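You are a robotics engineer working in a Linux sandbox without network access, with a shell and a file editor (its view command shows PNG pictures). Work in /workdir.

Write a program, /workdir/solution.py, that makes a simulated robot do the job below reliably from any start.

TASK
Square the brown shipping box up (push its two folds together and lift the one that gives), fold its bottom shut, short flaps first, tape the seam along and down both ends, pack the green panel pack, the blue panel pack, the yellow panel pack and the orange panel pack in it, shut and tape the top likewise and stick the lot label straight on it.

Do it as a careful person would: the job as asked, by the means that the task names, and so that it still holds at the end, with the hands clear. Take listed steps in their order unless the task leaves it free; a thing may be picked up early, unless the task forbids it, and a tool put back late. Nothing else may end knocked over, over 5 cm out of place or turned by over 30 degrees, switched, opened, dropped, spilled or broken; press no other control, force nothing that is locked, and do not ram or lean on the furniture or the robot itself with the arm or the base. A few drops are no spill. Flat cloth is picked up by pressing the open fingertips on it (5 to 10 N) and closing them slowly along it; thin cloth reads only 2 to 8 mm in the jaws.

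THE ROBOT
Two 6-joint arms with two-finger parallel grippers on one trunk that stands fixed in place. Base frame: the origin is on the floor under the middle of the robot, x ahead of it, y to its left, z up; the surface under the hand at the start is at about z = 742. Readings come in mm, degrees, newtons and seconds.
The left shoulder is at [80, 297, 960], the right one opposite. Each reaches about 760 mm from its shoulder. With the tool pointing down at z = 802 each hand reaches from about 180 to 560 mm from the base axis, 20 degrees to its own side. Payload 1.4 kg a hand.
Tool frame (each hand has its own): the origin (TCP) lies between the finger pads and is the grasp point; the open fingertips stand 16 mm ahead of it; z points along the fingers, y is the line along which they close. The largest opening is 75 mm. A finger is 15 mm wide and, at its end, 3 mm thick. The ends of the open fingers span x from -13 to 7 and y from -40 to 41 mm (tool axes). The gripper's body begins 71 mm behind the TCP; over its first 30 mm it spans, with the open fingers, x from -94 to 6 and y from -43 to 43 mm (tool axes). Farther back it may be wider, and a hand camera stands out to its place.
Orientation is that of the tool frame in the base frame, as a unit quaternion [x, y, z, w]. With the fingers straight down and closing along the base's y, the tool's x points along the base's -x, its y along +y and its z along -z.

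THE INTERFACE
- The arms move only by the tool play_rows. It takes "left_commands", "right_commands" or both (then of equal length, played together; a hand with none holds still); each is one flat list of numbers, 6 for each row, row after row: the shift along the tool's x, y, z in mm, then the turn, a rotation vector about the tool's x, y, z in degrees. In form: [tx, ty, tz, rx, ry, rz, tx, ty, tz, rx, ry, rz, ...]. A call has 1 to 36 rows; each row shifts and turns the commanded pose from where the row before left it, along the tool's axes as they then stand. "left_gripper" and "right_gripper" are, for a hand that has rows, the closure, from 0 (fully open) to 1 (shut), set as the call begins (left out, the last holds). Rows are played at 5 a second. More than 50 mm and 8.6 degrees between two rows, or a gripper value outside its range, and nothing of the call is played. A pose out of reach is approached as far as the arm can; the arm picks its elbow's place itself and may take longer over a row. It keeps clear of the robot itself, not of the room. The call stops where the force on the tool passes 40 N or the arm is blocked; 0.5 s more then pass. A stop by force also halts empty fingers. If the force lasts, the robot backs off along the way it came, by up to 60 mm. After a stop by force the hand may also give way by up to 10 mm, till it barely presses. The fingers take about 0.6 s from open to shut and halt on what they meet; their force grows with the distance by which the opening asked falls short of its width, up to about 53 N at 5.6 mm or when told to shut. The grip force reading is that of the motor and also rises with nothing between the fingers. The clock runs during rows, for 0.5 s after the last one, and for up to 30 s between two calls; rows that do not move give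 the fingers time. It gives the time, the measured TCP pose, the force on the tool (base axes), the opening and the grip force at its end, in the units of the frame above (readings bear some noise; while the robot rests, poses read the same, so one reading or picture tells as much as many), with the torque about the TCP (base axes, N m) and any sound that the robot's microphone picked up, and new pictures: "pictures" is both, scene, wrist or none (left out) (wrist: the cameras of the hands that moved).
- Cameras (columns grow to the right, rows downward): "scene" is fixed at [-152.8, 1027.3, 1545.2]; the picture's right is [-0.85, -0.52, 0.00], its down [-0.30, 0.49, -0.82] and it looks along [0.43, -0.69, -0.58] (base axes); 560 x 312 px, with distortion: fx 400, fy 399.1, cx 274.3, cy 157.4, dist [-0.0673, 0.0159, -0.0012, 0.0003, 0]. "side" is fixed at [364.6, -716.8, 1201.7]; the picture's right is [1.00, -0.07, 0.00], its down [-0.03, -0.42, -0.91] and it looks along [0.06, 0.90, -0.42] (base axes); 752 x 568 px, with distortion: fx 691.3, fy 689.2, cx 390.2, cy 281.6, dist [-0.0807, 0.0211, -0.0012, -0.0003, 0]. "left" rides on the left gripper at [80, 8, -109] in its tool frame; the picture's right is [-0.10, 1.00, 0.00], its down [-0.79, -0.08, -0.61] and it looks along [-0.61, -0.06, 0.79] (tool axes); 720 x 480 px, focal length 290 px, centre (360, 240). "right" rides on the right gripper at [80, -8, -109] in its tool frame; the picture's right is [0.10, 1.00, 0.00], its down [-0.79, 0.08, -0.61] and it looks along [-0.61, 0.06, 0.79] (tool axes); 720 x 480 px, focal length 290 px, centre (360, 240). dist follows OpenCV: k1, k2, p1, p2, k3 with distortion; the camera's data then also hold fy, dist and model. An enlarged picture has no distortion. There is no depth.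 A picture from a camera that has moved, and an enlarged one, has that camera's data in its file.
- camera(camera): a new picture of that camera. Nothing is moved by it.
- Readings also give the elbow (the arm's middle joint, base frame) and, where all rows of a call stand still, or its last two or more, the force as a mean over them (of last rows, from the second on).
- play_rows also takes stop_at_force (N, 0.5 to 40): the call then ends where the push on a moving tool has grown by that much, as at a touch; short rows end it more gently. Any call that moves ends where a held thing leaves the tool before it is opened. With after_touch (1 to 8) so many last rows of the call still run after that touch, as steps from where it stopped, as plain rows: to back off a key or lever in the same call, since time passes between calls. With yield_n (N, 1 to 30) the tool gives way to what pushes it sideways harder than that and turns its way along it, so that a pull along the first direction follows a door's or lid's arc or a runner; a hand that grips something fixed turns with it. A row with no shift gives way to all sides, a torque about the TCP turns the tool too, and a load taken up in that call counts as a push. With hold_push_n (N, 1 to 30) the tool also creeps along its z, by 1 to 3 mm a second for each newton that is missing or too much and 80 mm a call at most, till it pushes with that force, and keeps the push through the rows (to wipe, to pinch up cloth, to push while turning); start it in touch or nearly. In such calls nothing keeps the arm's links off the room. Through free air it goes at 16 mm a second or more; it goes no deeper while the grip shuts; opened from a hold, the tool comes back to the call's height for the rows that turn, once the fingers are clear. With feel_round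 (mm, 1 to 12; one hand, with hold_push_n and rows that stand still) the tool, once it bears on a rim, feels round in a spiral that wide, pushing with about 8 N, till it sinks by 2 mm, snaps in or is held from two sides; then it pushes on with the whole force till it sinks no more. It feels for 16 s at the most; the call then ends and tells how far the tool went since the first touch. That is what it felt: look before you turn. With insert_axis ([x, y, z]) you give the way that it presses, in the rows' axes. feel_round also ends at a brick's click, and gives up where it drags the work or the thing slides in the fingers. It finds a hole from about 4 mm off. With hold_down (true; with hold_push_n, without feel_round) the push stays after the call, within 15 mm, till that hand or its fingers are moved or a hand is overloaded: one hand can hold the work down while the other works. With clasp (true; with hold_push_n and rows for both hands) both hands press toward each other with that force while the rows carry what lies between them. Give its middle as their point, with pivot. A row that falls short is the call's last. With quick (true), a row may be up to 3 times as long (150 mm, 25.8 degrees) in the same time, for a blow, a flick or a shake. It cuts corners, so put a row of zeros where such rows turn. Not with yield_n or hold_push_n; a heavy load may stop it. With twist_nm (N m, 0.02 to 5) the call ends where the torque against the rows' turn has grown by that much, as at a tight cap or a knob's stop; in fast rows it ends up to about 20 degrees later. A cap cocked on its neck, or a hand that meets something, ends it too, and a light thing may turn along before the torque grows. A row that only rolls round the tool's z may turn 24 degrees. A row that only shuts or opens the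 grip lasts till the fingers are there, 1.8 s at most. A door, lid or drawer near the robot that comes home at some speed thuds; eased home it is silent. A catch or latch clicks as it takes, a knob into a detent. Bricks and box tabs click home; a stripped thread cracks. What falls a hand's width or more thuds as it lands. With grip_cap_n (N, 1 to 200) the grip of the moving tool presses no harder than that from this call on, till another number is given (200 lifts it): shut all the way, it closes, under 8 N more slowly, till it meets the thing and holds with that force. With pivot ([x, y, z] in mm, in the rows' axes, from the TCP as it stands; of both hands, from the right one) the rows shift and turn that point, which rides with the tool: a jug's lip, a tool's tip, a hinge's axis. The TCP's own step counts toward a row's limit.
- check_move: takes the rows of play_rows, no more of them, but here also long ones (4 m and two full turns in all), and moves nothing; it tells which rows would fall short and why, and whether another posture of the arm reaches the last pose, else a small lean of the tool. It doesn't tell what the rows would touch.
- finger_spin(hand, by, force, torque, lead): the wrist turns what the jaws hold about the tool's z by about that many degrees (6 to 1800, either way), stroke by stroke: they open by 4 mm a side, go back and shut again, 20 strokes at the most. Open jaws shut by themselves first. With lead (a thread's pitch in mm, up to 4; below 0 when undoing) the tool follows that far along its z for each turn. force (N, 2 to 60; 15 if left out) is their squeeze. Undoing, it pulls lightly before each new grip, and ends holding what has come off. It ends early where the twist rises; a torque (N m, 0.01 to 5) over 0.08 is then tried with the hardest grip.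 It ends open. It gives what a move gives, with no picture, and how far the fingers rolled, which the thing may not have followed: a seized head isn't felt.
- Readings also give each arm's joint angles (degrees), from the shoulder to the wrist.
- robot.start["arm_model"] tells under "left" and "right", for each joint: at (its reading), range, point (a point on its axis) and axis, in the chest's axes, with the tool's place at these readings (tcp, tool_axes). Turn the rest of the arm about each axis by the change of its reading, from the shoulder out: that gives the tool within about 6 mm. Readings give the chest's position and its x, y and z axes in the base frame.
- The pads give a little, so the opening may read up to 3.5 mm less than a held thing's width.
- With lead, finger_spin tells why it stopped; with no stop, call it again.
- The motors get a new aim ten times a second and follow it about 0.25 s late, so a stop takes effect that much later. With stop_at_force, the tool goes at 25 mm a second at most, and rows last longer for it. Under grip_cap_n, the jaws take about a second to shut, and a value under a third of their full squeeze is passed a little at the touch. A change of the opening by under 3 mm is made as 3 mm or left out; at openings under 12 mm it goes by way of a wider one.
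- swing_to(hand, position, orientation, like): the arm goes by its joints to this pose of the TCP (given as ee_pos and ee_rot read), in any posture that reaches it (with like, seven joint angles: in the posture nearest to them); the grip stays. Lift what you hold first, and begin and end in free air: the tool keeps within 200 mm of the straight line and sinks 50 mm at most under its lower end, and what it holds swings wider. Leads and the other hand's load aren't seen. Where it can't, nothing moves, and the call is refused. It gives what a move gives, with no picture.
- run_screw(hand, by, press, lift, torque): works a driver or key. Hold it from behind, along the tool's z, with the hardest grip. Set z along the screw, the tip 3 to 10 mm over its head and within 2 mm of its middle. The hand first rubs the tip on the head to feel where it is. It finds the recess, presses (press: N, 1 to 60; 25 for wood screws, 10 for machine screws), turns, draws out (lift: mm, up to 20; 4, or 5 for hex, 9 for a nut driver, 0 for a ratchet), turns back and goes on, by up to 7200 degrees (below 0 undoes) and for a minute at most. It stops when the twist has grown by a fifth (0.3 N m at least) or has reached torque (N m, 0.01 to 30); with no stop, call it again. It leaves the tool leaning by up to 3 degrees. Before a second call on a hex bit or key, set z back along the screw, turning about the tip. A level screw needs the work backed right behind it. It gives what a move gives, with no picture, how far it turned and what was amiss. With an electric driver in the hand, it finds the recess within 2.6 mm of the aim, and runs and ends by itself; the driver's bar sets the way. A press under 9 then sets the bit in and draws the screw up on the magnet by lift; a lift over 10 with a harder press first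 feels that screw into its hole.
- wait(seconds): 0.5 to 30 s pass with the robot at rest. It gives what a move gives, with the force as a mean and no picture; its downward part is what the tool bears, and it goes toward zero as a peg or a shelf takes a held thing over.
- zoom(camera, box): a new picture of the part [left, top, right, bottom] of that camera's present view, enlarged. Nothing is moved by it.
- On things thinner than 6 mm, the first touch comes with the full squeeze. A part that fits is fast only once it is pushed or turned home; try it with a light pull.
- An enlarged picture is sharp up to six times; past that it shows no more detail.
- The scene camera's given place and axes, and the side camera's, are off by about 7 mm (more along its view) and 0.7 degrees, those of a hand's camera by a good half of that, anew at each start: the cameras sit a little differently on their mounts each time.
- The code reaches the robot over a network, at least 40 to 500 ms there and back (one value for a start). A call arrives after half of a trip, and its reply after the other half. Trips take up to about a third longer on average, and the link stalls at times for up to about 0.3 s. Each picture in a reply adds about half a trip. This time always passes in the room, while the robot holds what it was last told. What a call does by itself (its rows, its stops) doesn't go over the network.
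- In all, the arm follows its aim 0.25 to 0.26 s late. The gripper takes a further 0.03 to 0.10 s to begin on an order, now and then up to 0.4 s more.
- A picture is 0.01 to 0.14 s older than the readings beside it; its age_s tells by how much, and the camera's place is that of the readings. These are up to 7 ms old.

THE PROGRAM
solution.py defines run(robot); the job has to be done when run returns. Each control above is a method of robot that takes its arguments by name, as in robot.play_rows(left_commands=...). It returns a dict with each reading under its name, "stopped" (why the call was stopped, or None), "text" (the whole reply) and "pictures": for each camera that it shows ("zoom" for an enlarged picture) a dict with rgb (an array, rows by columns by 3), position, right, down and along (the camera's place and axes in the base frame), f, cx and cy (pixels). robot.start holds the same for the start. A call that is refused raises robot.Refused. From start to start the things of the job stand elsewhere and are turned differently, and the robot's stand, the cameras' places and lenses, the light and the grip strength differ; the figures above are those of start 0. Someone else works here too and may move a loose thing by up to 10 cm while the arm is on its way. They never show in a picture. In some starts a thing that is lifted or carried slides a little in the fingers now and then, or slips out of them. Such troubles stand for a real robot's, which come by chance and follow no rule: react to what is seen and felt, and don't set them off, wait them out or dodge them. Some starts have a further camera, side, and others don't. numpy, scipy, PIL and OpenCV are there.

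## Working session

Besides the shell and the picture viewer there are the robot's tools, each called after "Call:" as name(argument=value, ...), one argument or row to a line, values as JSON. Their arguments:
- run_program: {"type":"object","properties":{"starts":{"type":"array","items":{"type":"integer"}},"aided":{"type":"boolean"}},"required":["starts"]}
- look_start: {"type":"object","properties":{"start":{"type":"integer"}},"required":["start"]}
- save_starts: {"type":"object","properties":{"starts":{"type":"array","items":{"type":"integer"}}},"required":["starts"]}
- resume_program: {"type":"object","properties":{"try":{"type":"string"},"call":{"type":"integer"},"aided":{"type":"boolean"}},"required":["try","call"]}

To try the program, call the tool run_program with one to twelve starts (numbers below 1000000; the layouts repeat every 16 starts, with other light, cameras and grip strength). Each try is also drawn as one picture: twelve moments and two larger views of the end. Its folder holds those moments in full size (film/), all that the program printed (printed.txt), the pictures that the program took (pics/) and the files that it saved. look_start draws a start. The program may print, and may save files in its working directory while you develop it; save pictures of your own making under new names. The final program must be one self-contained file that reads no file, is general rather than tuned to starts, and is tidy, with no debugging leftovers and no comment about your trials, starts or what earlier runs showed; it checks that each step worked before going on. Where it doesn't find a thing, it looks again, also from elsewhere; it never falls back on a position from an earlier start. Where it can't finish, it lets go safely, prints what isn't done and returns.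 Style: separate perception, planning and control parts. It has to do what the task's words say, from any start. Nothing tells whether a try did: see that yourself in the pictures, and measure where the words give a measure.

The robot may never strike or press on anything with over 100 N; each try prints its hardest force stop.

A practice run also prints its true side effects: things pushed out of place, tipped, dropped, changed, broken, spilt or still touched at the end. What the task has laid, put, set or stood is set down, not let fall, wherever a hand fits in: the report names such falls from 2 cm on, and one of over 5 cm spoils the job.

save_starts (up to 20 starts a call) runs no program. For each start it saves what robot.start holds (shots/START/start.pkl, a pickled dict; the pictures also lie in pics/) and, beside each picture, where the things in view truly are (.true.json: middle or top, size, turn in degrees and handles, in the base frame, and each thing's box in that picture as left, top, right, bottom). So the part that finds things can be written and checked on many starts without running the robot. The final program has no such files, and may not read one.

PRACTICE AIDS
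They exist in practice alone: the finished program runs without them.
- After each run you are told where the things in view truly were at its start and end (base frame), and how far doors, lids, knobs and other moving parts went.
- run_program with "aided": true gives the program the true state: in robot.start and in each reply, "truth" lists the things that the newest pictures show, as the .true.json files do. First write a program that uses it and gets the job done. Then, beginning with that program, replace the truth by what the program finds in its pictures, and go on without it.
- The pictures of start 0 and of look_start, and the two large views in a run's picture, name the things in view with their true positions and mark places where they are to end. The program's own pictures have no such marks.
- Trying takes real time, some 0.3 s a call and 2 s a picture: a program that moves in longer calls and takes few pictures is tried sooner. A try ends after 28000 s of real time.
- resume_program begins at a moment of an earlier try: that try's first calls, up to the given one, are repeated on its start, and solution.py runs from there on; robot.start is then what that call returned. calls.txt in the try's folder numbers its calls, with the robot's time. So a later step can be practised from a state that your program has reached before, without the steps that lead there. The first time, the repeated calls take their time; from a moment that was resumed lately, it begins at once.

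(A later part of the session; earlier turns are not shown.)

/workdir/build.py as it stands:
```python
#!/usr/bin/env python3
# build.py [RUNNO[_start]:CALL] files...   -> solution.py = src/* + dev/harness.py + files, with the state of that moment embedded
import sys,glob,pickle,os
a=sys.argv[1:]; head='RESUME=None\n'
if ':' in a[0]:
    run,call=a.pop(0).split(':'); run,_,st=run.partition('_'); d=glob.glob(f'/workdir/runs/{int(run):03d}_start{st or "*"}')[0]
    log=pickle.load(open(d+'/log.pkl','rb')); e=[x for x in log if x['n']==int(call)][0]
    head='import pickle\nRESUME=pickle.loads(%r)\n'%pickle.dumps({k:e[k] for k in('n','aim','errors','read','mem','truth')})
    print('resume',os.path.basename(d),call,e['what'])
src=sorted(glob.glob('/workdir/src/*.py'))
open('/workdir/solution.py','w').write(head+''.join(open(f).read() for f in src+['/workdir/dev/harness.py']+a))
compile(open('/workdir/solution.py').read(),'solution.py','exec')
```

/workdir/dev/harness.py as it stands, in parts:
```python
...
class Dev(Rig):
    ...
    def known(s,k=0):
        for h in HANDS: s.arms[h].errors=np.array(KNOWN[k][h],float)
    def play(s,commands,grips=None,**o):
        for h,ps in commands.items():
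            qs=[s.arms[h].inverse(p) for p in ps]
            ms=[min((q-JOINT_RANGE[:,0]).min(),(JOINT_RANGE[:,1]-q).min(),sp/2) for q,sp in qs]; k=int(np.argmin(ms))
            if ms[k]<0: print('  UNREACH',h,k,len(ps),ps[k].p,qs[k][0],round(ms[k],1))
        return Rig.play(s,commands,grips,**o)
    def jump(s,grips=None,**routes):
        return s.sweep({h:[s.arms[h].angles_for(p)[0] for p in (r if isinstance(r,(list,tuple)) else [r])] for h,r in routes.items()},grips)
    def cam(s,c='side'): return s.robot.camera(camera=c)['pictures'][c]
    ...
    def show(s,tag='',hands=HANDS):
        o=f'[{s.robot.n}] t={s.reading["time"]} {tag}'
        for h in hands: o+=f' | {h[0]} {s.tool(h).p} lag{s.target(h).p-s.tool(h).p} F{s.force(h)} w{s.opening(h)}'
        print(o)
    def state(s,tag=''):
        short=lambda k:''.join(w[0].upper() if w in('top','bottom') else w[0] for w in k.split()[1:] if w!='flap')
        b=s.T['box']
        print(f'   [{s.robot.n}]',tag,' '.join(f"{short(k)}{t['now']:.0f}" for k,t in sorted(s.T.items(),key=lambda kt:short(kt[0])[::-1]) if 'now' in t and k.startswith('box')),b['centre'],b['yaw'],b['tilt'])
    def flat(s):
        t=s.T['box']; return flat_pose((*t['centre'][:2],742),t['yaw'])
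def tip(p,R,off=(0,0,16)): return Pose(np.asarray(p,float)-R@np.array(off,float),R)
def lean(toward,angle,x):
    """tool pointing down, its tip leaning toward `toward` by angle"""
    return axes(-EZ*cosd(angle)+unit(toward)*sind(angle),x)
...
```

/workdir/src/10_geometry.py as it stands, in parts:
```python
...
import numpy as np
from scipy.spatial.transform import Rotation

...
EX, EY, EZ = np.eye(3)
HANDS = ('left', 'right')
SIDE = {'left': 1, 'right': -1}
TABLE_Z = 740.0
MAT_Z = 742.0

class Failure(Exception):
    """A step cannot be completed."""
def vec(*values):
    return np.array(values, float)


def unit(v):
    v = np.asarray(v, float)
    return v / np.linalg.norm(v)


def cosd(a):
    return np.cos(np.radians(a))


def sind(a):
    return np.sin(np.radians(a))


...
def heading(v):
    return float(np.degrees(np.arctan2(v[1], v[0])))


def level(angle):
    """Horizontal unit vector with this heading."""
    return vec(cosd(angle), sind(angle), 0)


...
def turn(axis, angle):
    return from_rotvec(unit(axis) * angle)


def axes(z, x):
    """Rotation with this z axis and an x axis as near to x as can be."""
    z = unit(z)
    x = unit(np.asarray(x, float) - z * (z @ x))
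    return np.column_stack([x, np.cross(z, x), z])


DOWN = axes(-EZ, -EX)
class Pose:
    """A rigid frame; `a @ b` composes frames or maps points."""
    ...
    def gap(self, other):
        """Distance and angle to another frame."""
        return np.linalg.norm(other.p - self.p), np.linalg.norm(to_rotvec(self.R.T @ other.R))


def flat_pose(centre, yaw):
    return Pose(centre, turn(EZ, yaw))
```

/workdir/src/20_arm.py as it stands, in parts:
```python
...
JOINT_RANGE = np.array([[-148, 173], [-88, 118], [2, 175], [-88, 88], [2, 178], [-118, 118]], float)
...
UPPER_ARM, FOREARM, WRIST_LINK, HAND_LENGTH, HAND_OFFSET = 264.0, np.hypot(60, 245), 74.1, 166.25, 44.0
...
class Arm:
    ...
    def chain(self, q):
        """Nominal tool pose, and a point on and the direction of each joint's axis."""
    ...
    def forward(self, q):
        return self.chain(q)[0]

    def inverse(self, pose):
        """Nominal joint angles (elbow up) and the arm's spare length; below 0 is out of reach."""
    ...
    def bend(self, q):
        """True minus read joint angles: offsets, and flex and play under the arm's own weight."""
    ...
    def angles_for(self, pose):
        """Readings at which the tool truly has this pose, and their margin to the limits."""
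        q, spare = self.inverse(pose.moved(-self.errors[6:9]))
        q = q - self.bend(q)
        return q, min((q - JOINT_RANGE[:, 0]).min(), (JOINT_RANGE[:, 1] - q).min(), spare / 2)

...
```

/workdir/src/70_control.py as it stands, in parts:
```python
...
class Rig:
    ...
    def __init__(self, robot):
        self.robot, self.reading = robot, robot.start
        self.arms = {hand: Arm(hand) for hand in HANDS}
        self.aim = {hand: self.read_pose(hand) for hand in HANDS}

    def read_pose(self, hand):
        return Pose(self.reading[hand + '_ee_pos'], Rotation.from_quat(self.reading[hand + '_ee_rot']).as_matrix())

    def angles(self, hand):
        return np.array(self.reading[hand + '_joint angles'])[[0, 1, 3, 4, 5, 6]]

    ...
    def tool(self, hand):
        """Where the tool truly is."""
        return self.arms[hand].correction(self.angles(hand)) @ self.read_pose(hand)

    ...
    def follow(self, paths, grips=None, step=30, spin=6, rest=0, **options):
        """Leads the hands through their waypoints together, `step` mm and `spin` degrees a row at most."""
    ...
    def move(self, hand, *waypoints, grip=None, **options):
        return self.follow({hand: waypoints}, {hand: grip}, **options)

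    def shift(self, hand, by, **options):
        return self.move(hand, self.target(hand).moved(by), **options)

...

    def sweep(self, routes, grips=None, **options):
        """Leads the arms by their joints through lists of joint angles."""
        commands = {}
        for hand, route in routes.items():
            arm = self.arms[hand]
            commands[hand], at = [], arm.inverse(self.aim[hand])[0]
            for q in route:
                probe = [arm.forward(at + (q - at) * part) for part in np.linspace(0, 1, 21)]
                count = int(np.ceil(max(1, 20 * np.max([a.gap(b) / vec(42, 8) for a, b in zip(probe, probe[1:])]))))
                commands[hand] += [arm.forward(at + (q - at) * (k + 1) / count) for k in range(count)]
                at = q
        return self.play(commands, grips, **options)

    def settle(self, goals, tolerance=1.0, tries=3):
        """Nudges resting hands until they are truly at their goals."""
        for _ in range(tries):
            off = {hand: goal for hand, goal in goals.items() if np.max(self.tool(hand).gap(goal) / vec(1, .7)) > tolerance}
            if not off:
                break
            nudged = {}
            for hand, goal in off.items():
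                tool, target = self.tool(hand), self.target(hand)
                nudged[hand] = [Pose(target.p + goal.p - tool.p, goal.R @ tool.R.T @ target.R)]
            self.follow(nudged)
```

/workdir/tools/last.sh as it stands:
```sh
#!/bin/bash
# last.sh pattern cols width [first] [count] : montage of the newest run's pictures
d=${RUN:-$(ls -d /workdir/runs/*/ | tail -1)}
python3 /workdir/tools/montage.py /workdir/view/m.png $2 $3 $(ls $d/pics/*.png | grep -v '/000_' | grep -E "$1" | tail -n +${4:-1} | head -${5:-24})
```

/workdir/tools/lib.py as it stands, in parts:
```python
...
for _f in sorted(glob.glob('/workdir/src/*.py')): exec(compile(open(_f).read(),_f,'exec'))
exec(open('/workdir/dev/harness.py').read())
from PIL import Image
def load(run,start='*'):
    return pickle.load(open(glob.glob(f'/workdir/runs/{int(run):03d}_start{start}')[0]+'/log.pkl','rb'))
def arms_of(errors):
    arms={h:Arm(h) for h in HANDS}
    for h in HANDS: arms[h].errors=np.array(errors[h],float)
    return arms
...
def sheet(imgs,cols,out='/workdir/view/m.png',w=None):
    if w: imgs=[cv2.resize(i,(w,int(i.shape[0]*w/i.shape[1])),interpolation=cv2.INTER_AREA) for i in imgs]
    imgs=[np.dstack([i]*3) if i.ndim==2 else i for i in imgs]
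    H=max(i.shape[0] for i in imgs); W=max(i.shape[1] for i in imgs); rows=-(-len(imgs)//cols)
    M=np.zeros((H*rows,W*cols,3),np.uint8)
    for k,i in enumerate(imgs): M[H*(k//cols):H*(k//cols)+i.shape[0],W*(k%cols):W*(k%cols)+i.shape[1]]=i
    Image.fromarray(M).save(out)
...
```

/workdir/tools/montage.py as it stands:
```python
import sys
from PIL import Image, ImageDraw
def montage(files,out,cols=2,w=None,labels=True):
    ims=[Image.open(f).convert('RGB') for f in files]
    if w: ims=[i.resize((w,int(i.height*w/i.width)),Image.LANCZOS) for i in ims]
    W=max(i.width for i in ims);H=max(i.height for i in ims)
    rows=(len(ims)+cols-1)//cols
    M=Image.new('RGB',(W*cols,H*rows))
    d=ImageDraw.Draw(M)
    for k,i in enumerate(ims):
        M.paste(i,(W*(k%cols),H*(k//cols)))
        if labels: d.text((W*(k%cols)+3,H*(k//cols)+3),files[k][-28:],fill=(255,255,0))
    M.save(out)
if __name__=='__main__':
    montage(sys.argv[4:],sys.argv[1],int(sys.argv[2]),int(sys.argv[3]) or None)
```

```bash
cd /workdir && cat >> dev/harness.py <<'E'
def clasp(h,C,f,pitch,al=30,half=110):
    a=np.cross(EZ,f); n=-SIDE[h]*a; d=f*sind(pitch)+EZ*cosd(pitch)
    return tip(C-n*half,axes(n*cosd(al)+d*sind(al),d),(-10,0,16))
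def both(fn): return {h:fn(h) for h in HANDS}
E
cat > dev/e5.py <<'E'
def main(g):
    g.known(); B=g.flat(); O=B.p; u,v=B.R[:,0],B.R[:,1]
    Rl=turn(u,12)@lean(u,45,-v)
    R=lambda t: lean(-u,t,-v)
    g.jump(left=tip(O-u*125+EZ*100,Rl),right=tip(O+u*272+EZ*120,R(25)),grips={'left':1,'right':1})
    g.follow({'left':[tip(O-u*125+EZ*25,Rl)],'right':[tip(O+u*272+EZ*25,R(25))]})
    g.move('left',tip(O-u*125-EZ*15,Rl),step=5,stop_at_force=4)
    g.move('right',tip(O+u*272-EZ*15,R(25)),step=5,stop_at_force=4)
    print('tip z',[(g.tool(h)@(0,0,16))[2] for h in HANDS])
    g.follow({'left':[tip(O-u*110+EZ*0,Rl)],'right':[tip(O+u*245+EZ*5,R(25))]},step=4); g.show('pinch')
    H=O+u*110+EZ*3
    def arc(a,r=135,s=0): return tip(H+u*s+r*(u*cosd(a)+EZ*sind(a)),R(25+min(a,90)/6))
    g.move('right',*[arc(x) for x in np.arange(2.5,80.1,2.5)]); g.cam(); g.show(80); g.state()
    S=100
    g.follow({'left':[tip(O+u*(S-110)+EZ*3,Rl)],'right':[arc(80,135,S)]},step=8); g.cam(); g.show('shift'); g.state()
    g.move('right',*[arc(x,135,S) for x in np.arange(82.5,105.1,2.5)],arc(105,125,S)); g.cam(); g.state()
    g.shift('left',-u*25+EZ*10,step=6); g.jump(left=Pose((330,330,900),turn(u,12)@DOWN))
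    g.move('right',*[arc(x,125,S) for x in np.arange(108,147.1,3)]); g.cam(); g.show(147); g.state()
    g.move('right',*[arc(x,140,S) for x in np.arange(144,100,-4)]); g.cam(); g.show('back'); g.state()
    g.shift('right',u*50+EZ*30); g.cam(); g.state('free')
    B=g.flat(); u,v=B.R[:,0],B.R[:,1]; C=B.p+EZ*77
    g.jump(left=clasp('left',C+EZ*40,v,125,half=150),right=clasp('right',C+EZ*40,v,125,half=150),grips={'left':0,'right':0})
    g.follow(both(lambda h:[clasp(h,C,v,125,half=125)])); g.cam(); g.state()
    g.follow(both(lambda h:[clasp(h,C,v,125,half=98)]),step=4); g.cam(); g.show('clasp'); g.state()
    C2=vec(400,0,905)
    g.follow(both(lambda h:[clasp(h,C+EZ*25,v,125,half=98),clasp(h,C2,EX,135,half=98)]),step=12); g.cam(); g.show('lift'); g.state()
    g.follow(both(lambda h:[clasp(h,C2,EX,p,half=98) for p in range(140,216,5)]),step=12); g.cam(); g.show('roll'); g.state()
    g.follow(both(lambda h:[clasp(h,C2-EZ*39,EX,215,half=98)]),step=6); g.cam(); g.show('down'); g.state()
    g.follow(both(lambda h:[clasp(h,C2-EZ*39,EX,215,half=135)]),step=6); g.cam(); g.cam('scene'); g.show('free'); g.state()
E
./build.py dev/e5.py
```

```text
(no output)
```

Call:
run_program(
  starts=[0],
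  aided=true,
)

```text
start 0: the program ran to its end; ended at 55 s after 33 calls; force stops 0; side effects: none; picture: runs/010_start0/film.png
truly, at the start (base frame, mm): brown shipping box middle [430.0, 105.0, 744.0], turned -94.0 degrees; green panel pack middle [298.0, 418.0, 760.0], turned -43.0 degrees; brown shipping box inside top [385.0, 108.0, 820.0], turned -94.0 degrees; blue panel pack middle [335.0, 299.0, 760.0], turned 27.0 degrees; yellow panel pack middle [322.0, -218.0, 761.0], turned -16.0 degrees; orange panel pack middle [494.0, -202.0, 760.0], turned 10.0 degrees; lot label middle [397.0, 425.0, 815.0], turned -84.0 degrees; brown shipping box back bottom flap middle [330.0, -38.0, 753.0], turned to 0.0 degrees (shut 90.0, open 0.0); brown shipping box right bottom flap middle [331.0, -73.0, 746.0], turned to -0.0 degrees (shut 90.0, open 0.0); brown shipping box back wall middle [418.0, -45.0, 753.0], turned to 178.0 degrees (shut 90.0, open 0.0); brown shipping box right wall middle [415.0, -80.0, 746.0], turned to 2.0 degrees (shut 90.0, open 0.0); brown shipping box front bottom flap middle [341.0, 112.0, 744.0], turned to 0.0 degrees (shut 90.0, open 0.0); brown shipping box left bottom flap middle [348.0, 147.0, 750.0], turned to 0.0 degrees (shut 90.0, open 0.0); brown shipping box left wall middle [433.0, 140.0, 750.0], turned to 2.0 degrees (shut 90.0, open 0.0); brown shipping box back top flap middle [507.0, -52.0, 753.0], turned to 0.0 degrees (shut 90.0, open 0.0); label feeder middle [434.0, 429.0, 777.0], turned -84.0 degrees
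truly, at the end (base frame, mm): brown shipping box middle [429.0, 85.0, 744.0], turned -90.0 degrees; green panel pack middle [298.0, 418.0, 760.0], turned -43.0 degrees; brown shipping box inside top [384.0, 84.0, 820.0], turned -90.0 degrees; blue panel pack middle [335.0, 299.0, 760.0], turned 27.0 degrees; yellow panel pack middle [322.0, -218.0, 761.0], turned -16.0 degrees; orange panel pack middle [494.0, -202.0, 760.0], turned 10.0 degrees; lot label middle [397.0, 425.0, 815.0], turned -84.0 degrees; brown shipping box left wall middle [429.0, 133.0, 789.0], turned to 33.4 degrees (shut 90.0, open 0.0); brown shipping box left bottom flap middle [344.0, 133.0, 789.0], turned to -0.0 degrees (shut 90.0, open 0.0); brown shipping box right wall middle [429.0, -89.0, 785.0], turned to 33.4 degrees (shut 90.0, open 0.0); brown shipping box right bottom flap middle [344.0, -89.0, 786.0], turned to 0.9 degrees (shut 90.0, open 0.0); brown shipping box back wall middle [429.0, -41.0, 830.0], turned to 146.6 degrees (shut 90.0, open 0.0); brown shipping box back bottom flap middle [340.0, -41.0, 830.0], turned to 0.0 degrees (shut 90.0, open 0.0); brown shipping box left top flap middle [514.0, 133.0, 789.0], turned to -0.0 degrees (shut 90.0, open 0.0); brown shipping box front bottom flap middle [340.0, 84.0, 744.0], turned to 0.5 degrees (shut 90.0, open 0.0); brown shipping box right top flap middle [514.0, -89.0, 786.0], turned to 1.0 degrees (shut 90.0, open 0.0)
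truly, parts that move: brown shipping box back bottom flap turns from 90 (shut) to 0 (open) degrees: 0 at the start, 0 to 0 on the way, 0 at the end; brown shipping box right bottom flap turns from 90 (shut) to 0 (open) degrees: -0 at the start, -0 to 1 on the way, 0.9 at the end; brown shipping box back wall turns from 90 (shut) to 0 (open) degrees: 178 at the start, 45 to 178 on the way, 146.6 at the end; brown shipping box right wall turns from 90 (shut) to 0 (open) degrees: 2 at the start, 2 to 135 on the way, 33.4 at the end; brown shipping box front bottom flap turns from 90 (shut) to 0 (open) degrees: 0 at the start, 0 to 0.5 on the way, 0.5 at the end; brown shipping box left bottom flap turns from 90 (shut) to 0 (open) degrees: 0 at the start, 0 to 0 on the way, -0 at the end; brown shipping box left wall turns from 90 (shut) to 0 (open) degrees: 2 at the start, 2 to 102.3 on the way, 33.4 at the end; brown shipping box back top flap turns from 90 (shut) to 0 (open) degrees: 0 at the start, -0.1 to 0 on the way, -0.1 at the end
 rw78 [429.0, 112.0, 745.0] -95.0 1
[9] t=20.6 shift | l [444.  150.8 753.4] lag[-14.8 -24.4   2.7] F[-0.3  6.2 -0.7] w0.0 | r [ 413.5 -140.   895.4] lag[-0.5  2.2 -4.9] F[-0.3 -3.8  4.6] w0.0
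   [9]  bB-0 fB0 lB-0 rB-0 bT-0 fT0 lT-0 rT-0 bw110 lw70 rw70 [435.0, 33.0, 745.0] -98.0 1
   [11]  bB-0 fB0 lB-0 rB-0 bT0 fT0 lT0 rT-0 bw79 lw101 rw101 [431.0, 24.0, 747.0] -98.0 2
[15] t=31.1 147 | l [332.2 327.2 899.8] lag[-2.1  2.9  0.3] F[ 1.3 -0.1 -0.7] w0.0 | r [427.9  -0.7 859.8] lag[ -5.9  -9.5 -34.5] F[-1.6 -2.6  8.6] w0.0
   [15]  bB0 fB0 lB-0 rB0 bT0 fT0 lT-0 rT0 bw45 lw102 rw135 [428.0, 16.0, 744.0] -95.0 0
[17] t=34.2 back | l [332.2 327.2 899.8] lag[-2.1  2.9  0.3] F[ 1.1 -0.6  0.3] w0.0 | r [418.  -74.9 900.9] lag[-1.  -6.1 -7.8] F[1.7 1.5 1.7] w0.0
   [17]  bB0 fB0 lB-0 rB0 bT0 fT0 lT-0 rT0 bw74 lw102 rw106 [421.0, 10.0, 744.0] -95.0 0
   [19] free bB0 fB0 lB-0 rB0 bT0 fT0 lT-0 rT0 bw97 lw102 rw83 [421.0, 10.0, 744.0] -95.0 0
   [22]  bB0 fB0 lB-0 rB1 bT-0 fT0 lT-0 rT1 bw164 lw16 rw16 [425.0, 63.0, 744.0] -88.0 1
[24] t=43.3 clasp | l [431.1 126.2 819.6] lag[ 0.6  0.2 -1. ] F[-0.1 -0.3 -0.4] w75.0 | r [ 412.4 -107.   822.8] lag[-1.   0.5 -4.1] F[ 0.4 -0.7  1.6] w74.4
   [24]  bB0 fB0 lB-0 rB1 bT-0 fT0 lT-0 rT1 bw166 lw14 rw14 [429.0, 85.0, 744.0] -90.0 0
[26] t=46.0 lift | l [400.7 116.3 902.2] lag[-0.2  0.5  2.4] F[-0.1 -0.3  0.2] w75.0 | r [ 398.1 -116.1  900.6] lag[ 2.4 -0.7  3.9] F[ 0.6  0.3 -2.6] w74.4
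   [26]  bB0 fB0 lB-0 rB1 bT-0 fT0 lT-0 rT1 bw147 lw33 rw33 [429.0, 85.0, 744.0] -90.0 0
  UNREACH left 15 16 [404.9 123.4 917.7] [  7.   47.9  70.5  89.1  24.9 -72.2] -1.1
[28] t=50.1 roll | l [398.3 114.3 903.6] lag[1.3 2.6 0.9] F[-2.8  0.  -1.1] w75.0 | r [ 398.1 -116.4  905. ] lag[ 1.5 -0.5 -0.5] F[1.2 0.  0.7] w74.4
   [28]  bB0 fB0 lB-0 rB1 bT-0 fT0 lT-0 rT1 bw147 lw33 rw33 [429.0, 85.0, 744.0] -90.0 0
  UNREACH left 0 7 [404.9 123.3 912.1] [  7.   48.3  71.2  88.1  24.9 -72.2] -0.1
[30] t=52.4 down | l [399.8 114.9 866.8] lag[-0.2  1.9 -1.4] F[0.9 0.  0.9] w75.0 | r [ 398.8 -116.8  866.8] lag[ 0.9 -0.1 -1.3] F[ 0.3 -0.4  1. ] w74.4
   [30]  bB0 fB0 lB-0 rB1 bT-0 fT0 lT-0 rT1 bw147 lw33 rw33 [429.0, 85.0, 744.0] -90.0 0
  UNREACH left 6 7 [405.7 159.1 880.1] [  2.1  53.   71.6  91.4  27.1 -81.7] -3.4
[33] t=54.8 free | l [398.6 144.9 866.4] lag[ 1.   8.9 -0.9] F[-2.   0.1 -0.2] w75.0 | r [ 398.7 -152.5  866.8] lag[ 0.9 -1.3 -1.4] F[ 0.   0.3 -0.4] w74.4
   [33]  bB0 fB0 lB-0 rB1 bT-0 fT0 lT-0 rT1 bw147 lw33 rw33 [429.0, 85.0, 744.0] -90.0 0
```

```bash
cd /workdir && tools/last.sh side 3 500 6 3; grep -n "\[1[5-9]\]\|\[2[0-2]\]\|UNRE" runs/010_start0/printed.txt | head; sed -n 18,24p runs/010_start0/calls.txt | cut -c1-150
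```

```text
10:[15] t=31.1 147 | l [332.2 327.2 899.8] lag[-2.1  2.9  0.3] F[ 1.3 -0.1 -0.7] w0.0 | r [427.9  -0.7 859.8] lag[ -5.9  -9.5 -34.5] F[-1.6 -2.6  8.6] w0.0
11:   [15]  bB0 fB0 lB-0 rB0 bT0 fT0 lT-0 rT0 bw45 lw102 rw135 [428.0, 16.0, 744.0] -95.0 0
12:[17] t=34.2 back | l [332.2 327.2 899.8] lag[-2.1  2.9  0.3] F[ 1.1 -0.6  0.3] w0.0 | r [418.  -74.9 900.9] lag[-1.  -6.1 -7.8] F[1.7 1.5 1.7] w0.0
13:   [17]  bB0 fB0 lB-0 rB0 bT0 fT0 lT-0 rT0 bw74 lw102 rw106 [421.0, 10.0, 744.0] -95.0 0
14:   [19] free bB0 fB0 lB-0 rB0 bT0 fT0 lT-0 rT0 bw97 lw102 rw83 [421.0, 10.0, 744.0] -95.0 0
15:   [22]  bB0 fB0 lB-0 rB1 bT-0 fT0 lT-0 rT1 bw164 lw16 rw16 [425.0, 63.0, 744.0] -88.0 1
20:  UNREACH left 15 16 [404.9 123.4 917.7] [  7.   47.9  70.5  89.1  24.9 -72.2] -1.1
23:  UNREACH left 0 7 [404.9 123.3 912.1] [  7.   48.3  71.2  88.1  24.9 -72.2] -0.1
26:  UNREACH left 6 7 [405.7 159.1 880.1] [  2.1  53.   71.6  91.4  27.1 -81.7] -3.4
18 35.5 s play_rows
19 35.6 s camera
20 40.0 s play_rows
21 41.1 s play_rows
22 41.2 s camera
23 43.3 s play_rows
24 43.5 s camera
```

View /workdir/view/m.png

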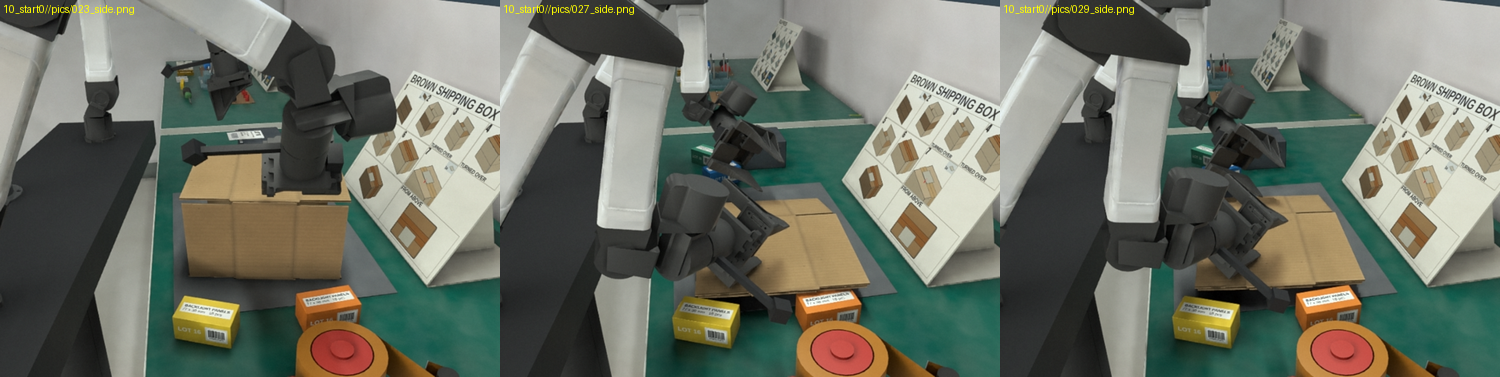

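```bash
cd /workdir
cat > /tmp/ov.py <<'E'
exec(open('/workdir/tools/lib.py').read())
def hand_spheres(opening):
    s=[]
    for side in (-1,1):
        for z,xs,r in ((12,(-9,3),4),(2,(-19,-8,2),5),(-12,(-31,-15,0),7),(-28,(-45,-24,-3),9),(-44,(-60,-42,-23,-5),11),(-58,(-76,-53,-30,-7),13)):
            s+=[(x,side*(opening/2+r*.9),z,r) for x in xs]
    s+=[(x,y,-86,19) for x in(-78,-55,-33,-10) for y in(-28,0,28)]
    s+=[(-44,0,z,34) for z in(-115,-140,-166)]
    s+=[(x,0,-112,8) for x in(10,25,40,55)]+[(80,0,-112,20)]
    return np.array(s,float)
def spheres(arm,q,opening):
    tool,P,A=arm.chain(q); h=hand_spheres(opening); W=tool@(-44,0,-166.25)
    out=[np.c_[tool@h[:,:3],h[:,3]]]
    back=unit(P[4]-W)
    out.append([(*(W+back*d),36) for d in(45,65)])
    out.append([(*(P[3]+A[3]*d),34) for d in(-10,10)])
    fore=P[3]-P[2]; 
    out.append([(*(P[2]+fore*f),38) for f in np.linspace(0,.9,8)])
    out.append([(*(P[1]+(P[2]-P[1])*f),45) for f in np.linspace(0,1,7)])
    return np.vstack(out)
ims=[]
for run,n in((10,19),(10,24),(9,24),(10,28)):
    log=load(run); e=[x for x in log if x['n']==n][0]; arms=arms_of(e['errors']); c=e['pictures']['side']; im=cv2.resize(c['rgb'],None,fx=2,fy=2)
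    h='right'; q=np.array(e['read'][h+'_joint angles'])[[0,1,3,4,5,6]]
    S=spheres(arms[h],q+arms[h].bend(q),e['read'][h+'_width']); S[:,:3]+=arms[h].errors[6:9]
    R=np.array([c['right'],c['down'],c['along']]); d=(S[:,:3]-c['position'])@R.T
    px=cv2.projectPoints(d,np.zeros(3),np.zeros(3),np.array([[c['f'],0,c['cx']],[0,c['f'],c['cy']],[0,0,1.]]),np.array([-0.0807,0.0211,-0.0012,-0.0003,0]))[0][:,0]
    for p,z,r in zip(px,d[:,2],S[:,3]): cv2.circle(im,tuple((2*p).astype(int)),int(2*c['f']*r/z),(255,0,0),1)
    ims.append(im[:1000,:1200])
sheet(ims,2,w=760)
E
python3 /tmp/ov.py
```

```text
(no output)
```

View /workdir/view/m.png

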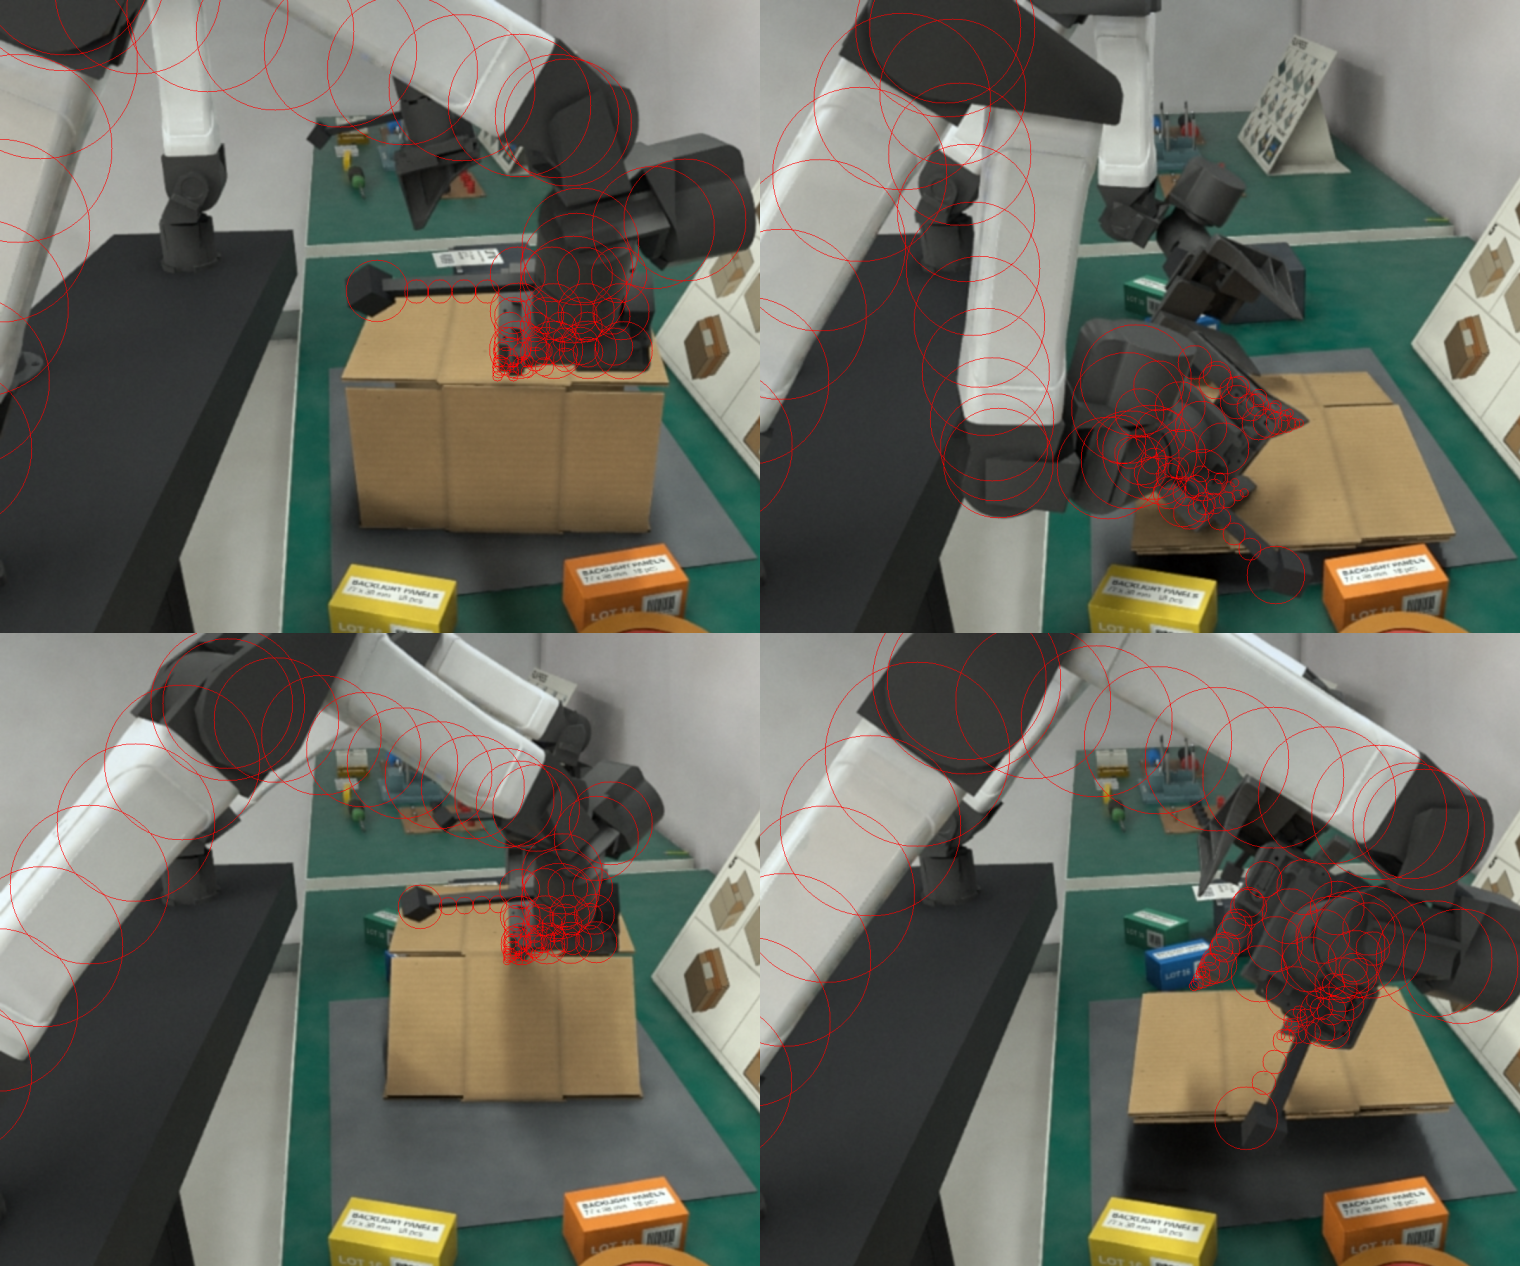

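```bash
cd /workdir && cat > src/60_clearance.py <<'E'
# ======================================================================================
# Planning: clearance and free routes
# ======================================================================================

ROUTE_MARGIN = 22.0


class Block:
    """A box-shaped obstacle."""

    def __init__(self, pose, size):
        self.pose, self.half = pose, np.asarray(size, float) / 2

    def corners(self):
        return self.pose @ (self.half * np.array(list(itertools.product((-1, 1), repeat=3))))


FURNITURE = [Block(Pose((500, 0, TABLE_Z - 100)), (1400, 2400, 200)), Block(Pose((-20, 0, 870)), (300, 860, 60))]


def hand_spheres(opening):
    """The hand as spheres (x, y, z, radius) in the tool frame."""
    layers = ((12, (-9, 3), 4), (2, (-19, -8, 2), 5), (-12, (-31, -15, 0), 7), (-28, (-45, -24, -3), 9),
              (-44, (-60, -42, -23, -5), 11), (-58, (-76, -53, -30, -7), 13))
    fingers = [(x, side * (opening / 2 + .9 * r), z, r) for side in (-1, 1) for z, xs, r in layers for x in xs]
    body = [(x, y, -86, 19) for x in (-78, -55, -33, -10) for y in (-27, 0, 27)] + [(-44, 0, z, 34) for z in (-118, -142, -166)]
    camera = [(x, 0, -114, 10) for x in (10, 26, 42, 58)] + [(82, 0, -112, 22)]
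    return np.array(fingers + body + camera, float)


class Body:
    """An arm with its hand, and with what that holds, as spheres."""

    def __init__(self, arm, opening, load=None):
        self.arm = arm
        self.hand = hand_spheres(opening) if load is None else np.vstack([hand_spheres(opening), load])
        self.radii = np.r_[self.hand[:, 3], [36] * 4, [33] * 7, [45] * 7]

    def centres(self, q):
        tool, points, directions = self.arm.chain(q + self.arm.errors[:6])
        wrist = tool @ (-HAND_OFFSET, 0, -HAND_LENGTH)
        forearm = turn(directions[2], np.degrees(np.arctan2(60, 245))) @ (points[3] - points[2]) * 245 / FOREARM
        return self.arm.errors[6:9] + np.vstack([
            tool @ self.hand[:, :3], wrist + np.outer((50, 72), unit(points[4] - wrist)),
            points[3] + np.outer((-10, 10), directions[3]), points[3] - np.outer(np.linspace(.12, 1, 7), forearm),
            points[1] + np.outer(np.linspace(0, 1, 7), points[2] - points[1])])

    def spheres(self, q):
        return np.column_stack([self.centres(q), self.radii])


class Space:
    """What a moving arm has to keep clear of: blocks, and spheres of the other arm."""

    def __init__(self, blocks, spheres=None):
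        blocks = FURNITURE + list(blocks)
        self.R, self.half = np.array([b.pose.R for b in blocks]), np.array([b.half for b in blocks])[:, None]
        self.origin = np.array([b.pose.p @ b.pose.R for b in blocks])[:, None]
        self.spheres = spheres

    def gaps(self, spheres):
        """Each sphere's distance to the nearest obstacle."""
        out = np.abs(spheres[:, :3] @ self.R - self.origin) - self.half
        gaps = (np.linalg.norm(np.maximum(out, 0), axis=2) + np.minimum(out.max(2), 0)).min(0)
        if self.spheres is not None:
            gaps = np.minimum(gaps, (cdist(spheres[:, :3], self.spheres[:, :3]) - self.spheres[:, 3]).min(1))
        return gaps - spheres[:, 3]

    def clearance(self, body, q):
        return self.gaps(body.spheres(q)).min()


def find_route(body, space, start, goal):
    """Joint angles to pass, in straight joint moves, so as to get from start to goal untouched."""
    ends = [(s[:, :3], space.gaps(s) - 2) for s in (body.spheres(start), body.spheres(goal))]
    weights = vec(7, 7, 6, 4, 3, 2)       # rough mm per degree

    def free(q):
        spheres = body.spheres(q)
        needs = [gaps + .25 * np.linalg.norm(spheres[:, :3] - centres, axis=1) for centres, gaps in ends]
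        return (space.gaps(spheres) >= np.minimum(np.minimum(*needs), ROUTE_MARGIN)).all()

    def passable(a, b):
        count = int(np.linalg.norm((b - a) * weights) / 14) + 1
        order = np.argsort(np.arange(count) * .618 % 1)[::-1]
        return all(free(a + (b - a) * (k + .5) / count) for k in order)

    def shortened(route):
        if len(route) < 3:
            return route
        skip = next(k for k in range(len(route) - 1, 0, -1) if k == 1 or passable(route[0], route[k]))
        return route[:1] + shortened(route[skip:])

    if passable(start, goal):
        return [goal]
    random = np.random.default_rng(0)
    trees = [[[start]], [[goal]]]
    for attempt in range(2500):
        grown, other = trees[attempt % 2], trees[1 - attempt % 2]
        spread = vec(15, 20, 20, 25, 25, 25) * random.uniform(.2, 1 + attempt / 300)
        aim = np.clip(start + (goal - start) * random.random() + spread * random.normal(size=6), *(JOINT_RANGE + (4, -4)).T)
        branch = min(grown, key=lambda b: np.linalg.norm((b[-1] - aim) * weights))
        new = branch[-1] + (aim - branch[-1]) * min(1, random.uniform(40, 200) / np.linalg.norm((aim - branch[-1]) * weights))
        if not (free(new) and passable(branch[-1], new)):
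            continue
        grown.append(branch + [new])
        for meeting in (other[0], min(other, key=lambda b: np.linalg.norm((b[-1] - new) * weights))):
            if passable(new, meeting[-1]):
                route = grown[-1] + meeting[::-1]
                return shortened(route[::-1] if attempt % 2 else route)[1:]
    raise Failure('no free way for the %s arm' % body.arm.hand)


E
sed -i 's/^from scipy.spatial.transform import Rotation/from scipy.spatial.distance import cdist\nfrom scipy.spatial.transform import Rotation/' src/10_geometry.py
python3 - <<'E'
import re
s=open('/workdir/src/70_control.py').read()
s=s.replace("""        self.aim = {hand: self.read_pose(hand) for hand in HANDS}

""","""        self.aim = {hand: self.read_pose(hand) for hand in HANDS}
        self.loads = dict.fromkeys(HANDS)

""")
s=s.replace("""                commands[hand] += [arm.forward(at + (q - at) * (k + 1) / count) for k in range(count)]
                at = q
        return self.play(commands, grips, **options)
""","""                commands[hand] += [arm.forward(at + (q - at) * (k + 1) / count) for k in range(count)]
                commands[hand] += commands[hand][-1:] * (q is not route[-1])
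                at = q
        return self.play(commands, grips, **options)

    def body(self, hand, opening=None):
        return Body(self.arms[hand], self.opening(hand) if opening is None else opening, self.loads[hand])

    def space(self, hand, blocks):
        \"\"\"What this hand has to keep clear of: the blocks and the other arm.\"\"\"
        other = OTHER[hand]
        return Space(blocks, self.body(other).spheres(self.angles(other)))

    def travel(self, hand, pose, blocks, grip=None, pace=1.0):
        \"\"\"Takes a hand through free air to a pose.\"\"\"
        arm = self.arms[hand]
        opening = max(self.opening(hand), 0 if grip is None else 75 * (1 - grip))
        route = find_route(self.body(hand, opening), self.space(hand, blocks), arm.inverse(self.aim[hand])[0], arm.angles_for(pose)[0])
        return self.sweep({hand: route}, {hand: grip}, pace)
""")
s=s.replace("def sweep(self, routes, grips=None, **options):","def sweep(self, routes, grips=None, pace=1.0, **options):").replace("a.gap(b) / vec(42, 8) for","a.gap(b) / vec(42, 8) / pace for")
open('/workdir/src/70_control.py','w').write(s)
s=open('/workdir/src/10_geometry.py').read()
s=s.replace("SIDE = {'left': 1, 'right': -1}\n","SIDE = {'left': 1, 'right': -1}\nOTHER = {'left': 'right', 'right': 'left'}\n")
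open('/workdir/src/10_geometry.py','w').write(s)
s=open('/workdir/dev/harness.py').read()
s=s.replace("    def flat(s):","""    def blocks(s,*skip):
        out=[Block(Pose((s.mem.get('card',640)+95,100,885),turn(EY,31)),(12,460,340))]
        for k,t in s.T.items():
            if k.startswith('box') or 'size' not in t or 'centre' not in t or any(w in k for w in skip): continue
            out.append(Block(flat_pose(t['centre'],t['yaw']),t['size']))
        return out
    def flat(s):""")
open('/workdir/dev/harness.py','w').write(s)
E
cat > dev/e6.py <<'E'
def main(g):
    B=g.flat(); O=B.p; u,v=B.R[:,0],B.R[:,1]
    R=lean(-u,40,-v); H=O+u*110+EZ*3
    def arc(a,r): return tip(H+r*(u*cosd(a)+EZ*sind(a)),R)
    g.shift('right',-EZ*15+u*8,step=4); g.cam(); g.show('more'); g.state()
    g.robot.wait(seconds=4); g.cam(); g.state()
    g.move('right',arc(135,150),*[arc(x,165) for x in np.arange(130,104,-5)],arc(100,185),step=8); g.cam(); g.show('back'); g.state()
    g.shift('right',u*60+EZ*20); g.cam(); g.state('free')
    B=g.flat(); u,v=B.R[:,0],B.R[:,1]; C=B.p+EZ*77
    tube=Block(flat_pose(C,heading(u)),(245,255,158))
    for h in HANDS: g.travel(h,clasp(h,C+EZ*10,v,128,half=150),g.blocks()+[tube],grip=0)
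    g.follow(both(lambda h:[clasp(h,C,v,128,half=125)])); g.cam(); g.state()
    g.follow(both(lambda h:[clasp(h,C,v,128,half=98)]),step=4); g.cam(); g.show('clasp'); g.state()
    C2=vec(380,0,905)
    g.follow(both(lambda h:[clasp(h,C+EZ*25,v,128,half=98),clasp(h,C2,EX,138,half=98)]),step=12); g.cam(); g.show('lift'); g.state()
    g.follow(both(lambda h:[clasp(h,C2,EX,p,half=98) for p in range(143,219,5)]),step=12); g.cam(); g.show('roll'); g.state()
    g.follow(both(lambda h:[clasp(h,C2-EZ*39,EX,218,half=98)]),step=6); g.cam(); g.show('down'); g.state()
    g.follow(both(lambda h:[clasp(h,C2-EZ*39,EX,218,half=112),clasp(h,C2-EZ*39,EX,205,half=135)]),step=6); g.cam(); g.cam('scene'); g.show('free'); g.state()
E
./build.py 10:15 dev/e6.py; python3 - <<'E'
exec(open('/workdir/tools/lib.py').read())
log=load(10); e=[x for x in log if x['n']==19][0]; arms=arms_of(e['errors']); C=vec(421,10,819)
tube=Block(flat_pose(C,-95),(245,255,158))
for h in HANDS:
    t=time.time(); q0=arms[h].inverse(Pose(*e['aim'][h]))[0]
    r=find_route(Body(arms[h],75),Space([tube]),q0,arms[h].angles_for(clasp(h,C+EZ*10,level(-5),128,half=150))[0]); print(q0,r,time.time()-t)
E
```

```text
resume 010_start0 15 camera
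[ -7.7   5.5 116.6  50.6  86.4  -3.1] [array([ -2.9,  30.9, 138.1, -26.9,  23. , -97.2])] 0.010196447372436523
[ 8.1 24.2 96.5 45.6 49.2 18.7] [array([ -4.1,   8.8, 132.3,   0.4,  43. ,   4.4]), array([  6. ,  27.6, 160.8, -73. ,  37.7, -76.5])] 0.034120798110961914
```

Call:
resume_program(
  try="010_start0",
  call=15,
  aided=true,
)

```text
start 0: the program ran to its end; ended at 73 s after 23 calls; force stops 0; side effects: lot carton back is still touched; lot carton front bottom is still touched; picture: runs/011_start0/film.png
truly, at the start (base frame, mm): brown shipping box middle [430.0, 105.0, 744.0], turned -94.0 degrees; green panel pack middle [298.0, 418.0, 760.0], turned -43.0 degrees; brown shipping box inside top [385.0, 108.0, 820.0], turned -94.0 degrees; blue panel pack middle [335.0, 299.0, 760.0], turned 27.0 degrees; yellow panel pack middle [322.0, -218.0, 761.0], turned -16.0 degrees; orange panel pack middle [494.0, -202.0, 760.0], turned 10.0 degrees; lot label middle [397.0, 425.0, 815.0], turned -84.0 degrees; brown shipping box back bottom flap middle [330.0, -38.0, 753.0], turned to 0.0 degrees (shut 90.0, open 0.0); brown shipping box right bottom flap middle [331.0, -73.0, 746.0], turned to -0.0 degrees (shut 90.0, open 0.0); brown shipping box back wall middle [418.0, -45.0, 753.0], turned to 178.0 degrees (shut 90.0, open 0.0); brown shipping box right wall middle [415.0, -80.0, 746.0], turned to 2.0 degrees (shut 90.0, open 0.0); brown shipping box front bottom flap middle [341.0, 112.0, 744.0], turned to 0.0 degrees (shut 90.0, open 0.0); brown shipping box left bottom flap middle [348.0, 147.0, 750.0], turned to 0.0 degrees (shut 90.0, open 0.0); brown shipping box left wall middle [433.0, 140.0, 750.0], turned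 to 2.0 degrees (shut 90.0, open 0.0); brown shipping box back top flap middle [507.0, -52.0, 753.0], turned to 0.0 degrees (shut 90.0, open 0.0); label feeder middle [434.0, 429.0, 777.0], turned -84.0 degrees
truly, at the end (base frame, mm): brown shipping box middle [234.0, 76.0, 828.0], turned -78.0 degrees; green panel pack middle [298.0, 418.0, 760.0], turned -43.0 degrees; brown shipping box inside top [238.0, 54.0, 914.0], turned -78.0 degrees; blue panel pack middle [335.0, 299.0, 760.0], turned 27.0 degrees; yellow panel pack middle [322.0, -218.0, 761.0], turned -16.0 degrees; orange panel pack middle [494.0, -202.0, 760.0], turned 10.0 degrees; lot label middle [397.0, 425.0, 815.0], turned -84.0 degrees; brown shipping box left top flap middle [323.0, 152.0, 851.0], turned to -0.8 degrees (shut 90.0, open 0.0); brown shipping box right wall middle [296.0, -85.0, 833.0], turned to 46.4 degrees (shut 90.0, open 0.0); brown shipping box front top flap middle [309.0, 102.0, 787.0], turned to 2.9 degrees (shut 90.0, open 0.0); brown shipping box right top flap middle [366.0, -59.0, 793.0], turned to 1.3 degrees (shut 90.0, open 0.0); brown shipping box left wall middle [253.0, 126.0, 891.0], turned to 46.4 degrees (shut 90.0, open 0.0); brown shipping box back wall middle [315.0, -35.0, 896.0], turned to 133.6 degrees (shut 90.0, open 0.0); brown shipping box back top flap middle [388.0, -8.0, 853.0], turned to 1.2 degrees (shut 90.0, open 0.0); brown shipping box right bottom flap middle [226.0, -110.0, 874.0], turned to 0.4 degrees (shut 90.0, open 0.0); brown shipping box back bottom flap middle [242.0, -61.0, 939.0], turned to -0.5 degrees (shut 90.0, open 0.0)
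truly, parts that move: brown shipping box back bottom flap turns from 90 (shut) to 0 (open) degrees: 0 at the start, -0.5 to 0 on the way, -0.5 at the end; brown shipping box right bottom flap turns from 90 (shut) to 0 (open) degrees: -0 at the start, -0 to 0.4 on the way, 0.4 at the end; brown shipping box back wall turns from 90 (shut) to 0 (open) degrees: 178 at the start, 45 to 178 on the way, 133.6 at the end; brown shipping box right wall turns from 90 (shut) to 0 (open) degrees: 2 at the start, 2 to 135 on the way, 46.4 at the end; brown shipping box front bottom flap turns from 90 (shut) to 0 (open) degrees: 0 at the start, 0 to 0 on the way, 0 at the end; brown shipping box left bottom flap turns from 90 (shut) to 0 (open) degrees: 0 at the start, 0 to 0 on the way, -0 at the end; brown shipping box left wall turns from 90 (shut) to 0 (open) degrees: 2 at the start, 2 to 135 on the way, 46.4 at the end; brown shipping box back top flap turns from 90 (shut) to 0 (open) degrees: 0 at the start, 0 to 1.2 on the way, 1.2 at the end
[17] t=33.0 more | l [332.1 327.1 899.9] lag[-2.   3.   0.2] F[ 0.4 -0.1 -0.1] w0.0 | r [428.2  -0.6 858.2] lag[ -7.  -17.5 -47.8] F[-1.3 -4.8 12.7] w0.0
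   [17]  bB0 fB0 lB-0 rB0 bT0 fT0 lT-0 rT0 bw45 lw102 rw135 [428.0, 17.0, 744.0] -95.0 0
   [19]  bB0 fB0 lB-0 rB0 bT0 fT0 lT-0 rT0 bw45 lw102 rw135 [428.0, 17.0, 744.0] -95.0 0
[21] t=43.8 back | l [332.1 327.1 899.9] lag[-2.   3.   0.2] F[ 0.5 -0.1 -0.3] w0.0 | r [418.4 -70.3 933.5] lag[ 1.9 -1.5  5.9] F[ 1.5  0.6 -1.1] w0.0
   [21]  bB0 fB0 lB-0 rB0 bT0 fT0 lT-0 rT0 bw88 lw92 rw92 [426.0, 37.0, 744.0] -95.0 0
   [23] free bB0 fB0 lB-0 rB0 bT0 fT0 lT-0 rT0 bw88 lw92 rw92 [426.0, 37.0, 744.0] -95.0 0
   [27]  bB0 fB0 lB-0 rB0 bT0 fT0 lT-0 rT0 bw88 lw92 rw92 [426.0, 37.0, 744.0] -95.0 0
[29] t=60.1 clasp | l [445.2 165.8 818.2] lag[ -8.5 -12.4   0.4] F[ 1.6  4.8 -1.7] w75.0 | r [418.4 -91.8 812.1] lag[-2.1 12.4  6.5] F[ 0.1 -3.7 -1. ] w74.8
   [29]  bB0 fB0 lB-0 rB0 bT0 fT0 lT-0 rT0 bw90 lw90 rw90 [427.0, 39.0, 744.0] -96.0 0
[31] t=63.5 lift | l [389.9 123.3 906. ] lag[-9.5 -6.4 -1.5] F[1.3 2.  0.6] w74.9 | r [ 378.7 -126.2  890.9] lag[ 1.7  9.3 13.6] F[-0.4 -2.  -2.9] w74.9
   [31]  bB0 fB0 lB-0 rB0 bT0 fT0 lT-0 rT0 bw112 lw68 rw68 [409.0, 36.0, 751.0] -94.0 4
  UNREACH left 15 16 [385.6 123.2 918.3] [  7.3  45.5  76.1  88.7  24.4 -72. ] -0.7
[33] t=67.5 roll | l [377.5 119.2 902.4] lag[ 2.1 -2.4  2. ] F[-2.  -0.5  0.6] w75.0 | r [ 378.3 -116.9  902. ] lag[1.3 0.1 2.5] F[-2.7  0.3  0.4] w74.8
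   [33]  bB-0 fB0 lB-0 rB0 bT1 fT3 lT-1 rT1 bw122 lw58 rw58 [230.0, 75.0, 817.0] -76.0 30
[35] t=69.8 down | l [379.  117.3 867.1] lag[ 0.6 -0.4 -1.6] F[-4.1 -1.3  1. ] w75.0 | r [ 380.  -116.   869.3] lag[-0.4 -0.8 -3.8] F[ 1.6 -0.2  1.3] w74.8
   [35]  bB-0 fB0 lB-0 rB0 bT1 fT3 lT-1 rT1 bw133 lw47 rw47 [229.0, 76.0, 818.0] -75.0 30
[38] t=72.2 free | l [377.8 150.7 864.1] lag[1.9 3.2 1.4] F[-3.4 -1.7  1. ] w75.0 | r [ 378.5 -151.3  864.9] lag[ 1.3 -2.6  0.5] F[ 0.7 -1.1  0.6] w74.8
   [38]  bB-0 fB0 lB-0 rB0 bT1 fT3 lT-1 rT1 bw134 lw46 rw46 [234.0, 76.0, 828.0] -78.0 33
```

```bash
cd /workdir && ls runs/011_start0/pics | grep png | tr '\n' ' '; tools/last.sh side 3 500 5 6
```

```text
020_side.png 022_side.png 025_side.png 028_side.png 030_side.png 036_side.png 038_side.png 041_side.png 043_side.png 046_side.png 048_side.png 049_scene.png 
```

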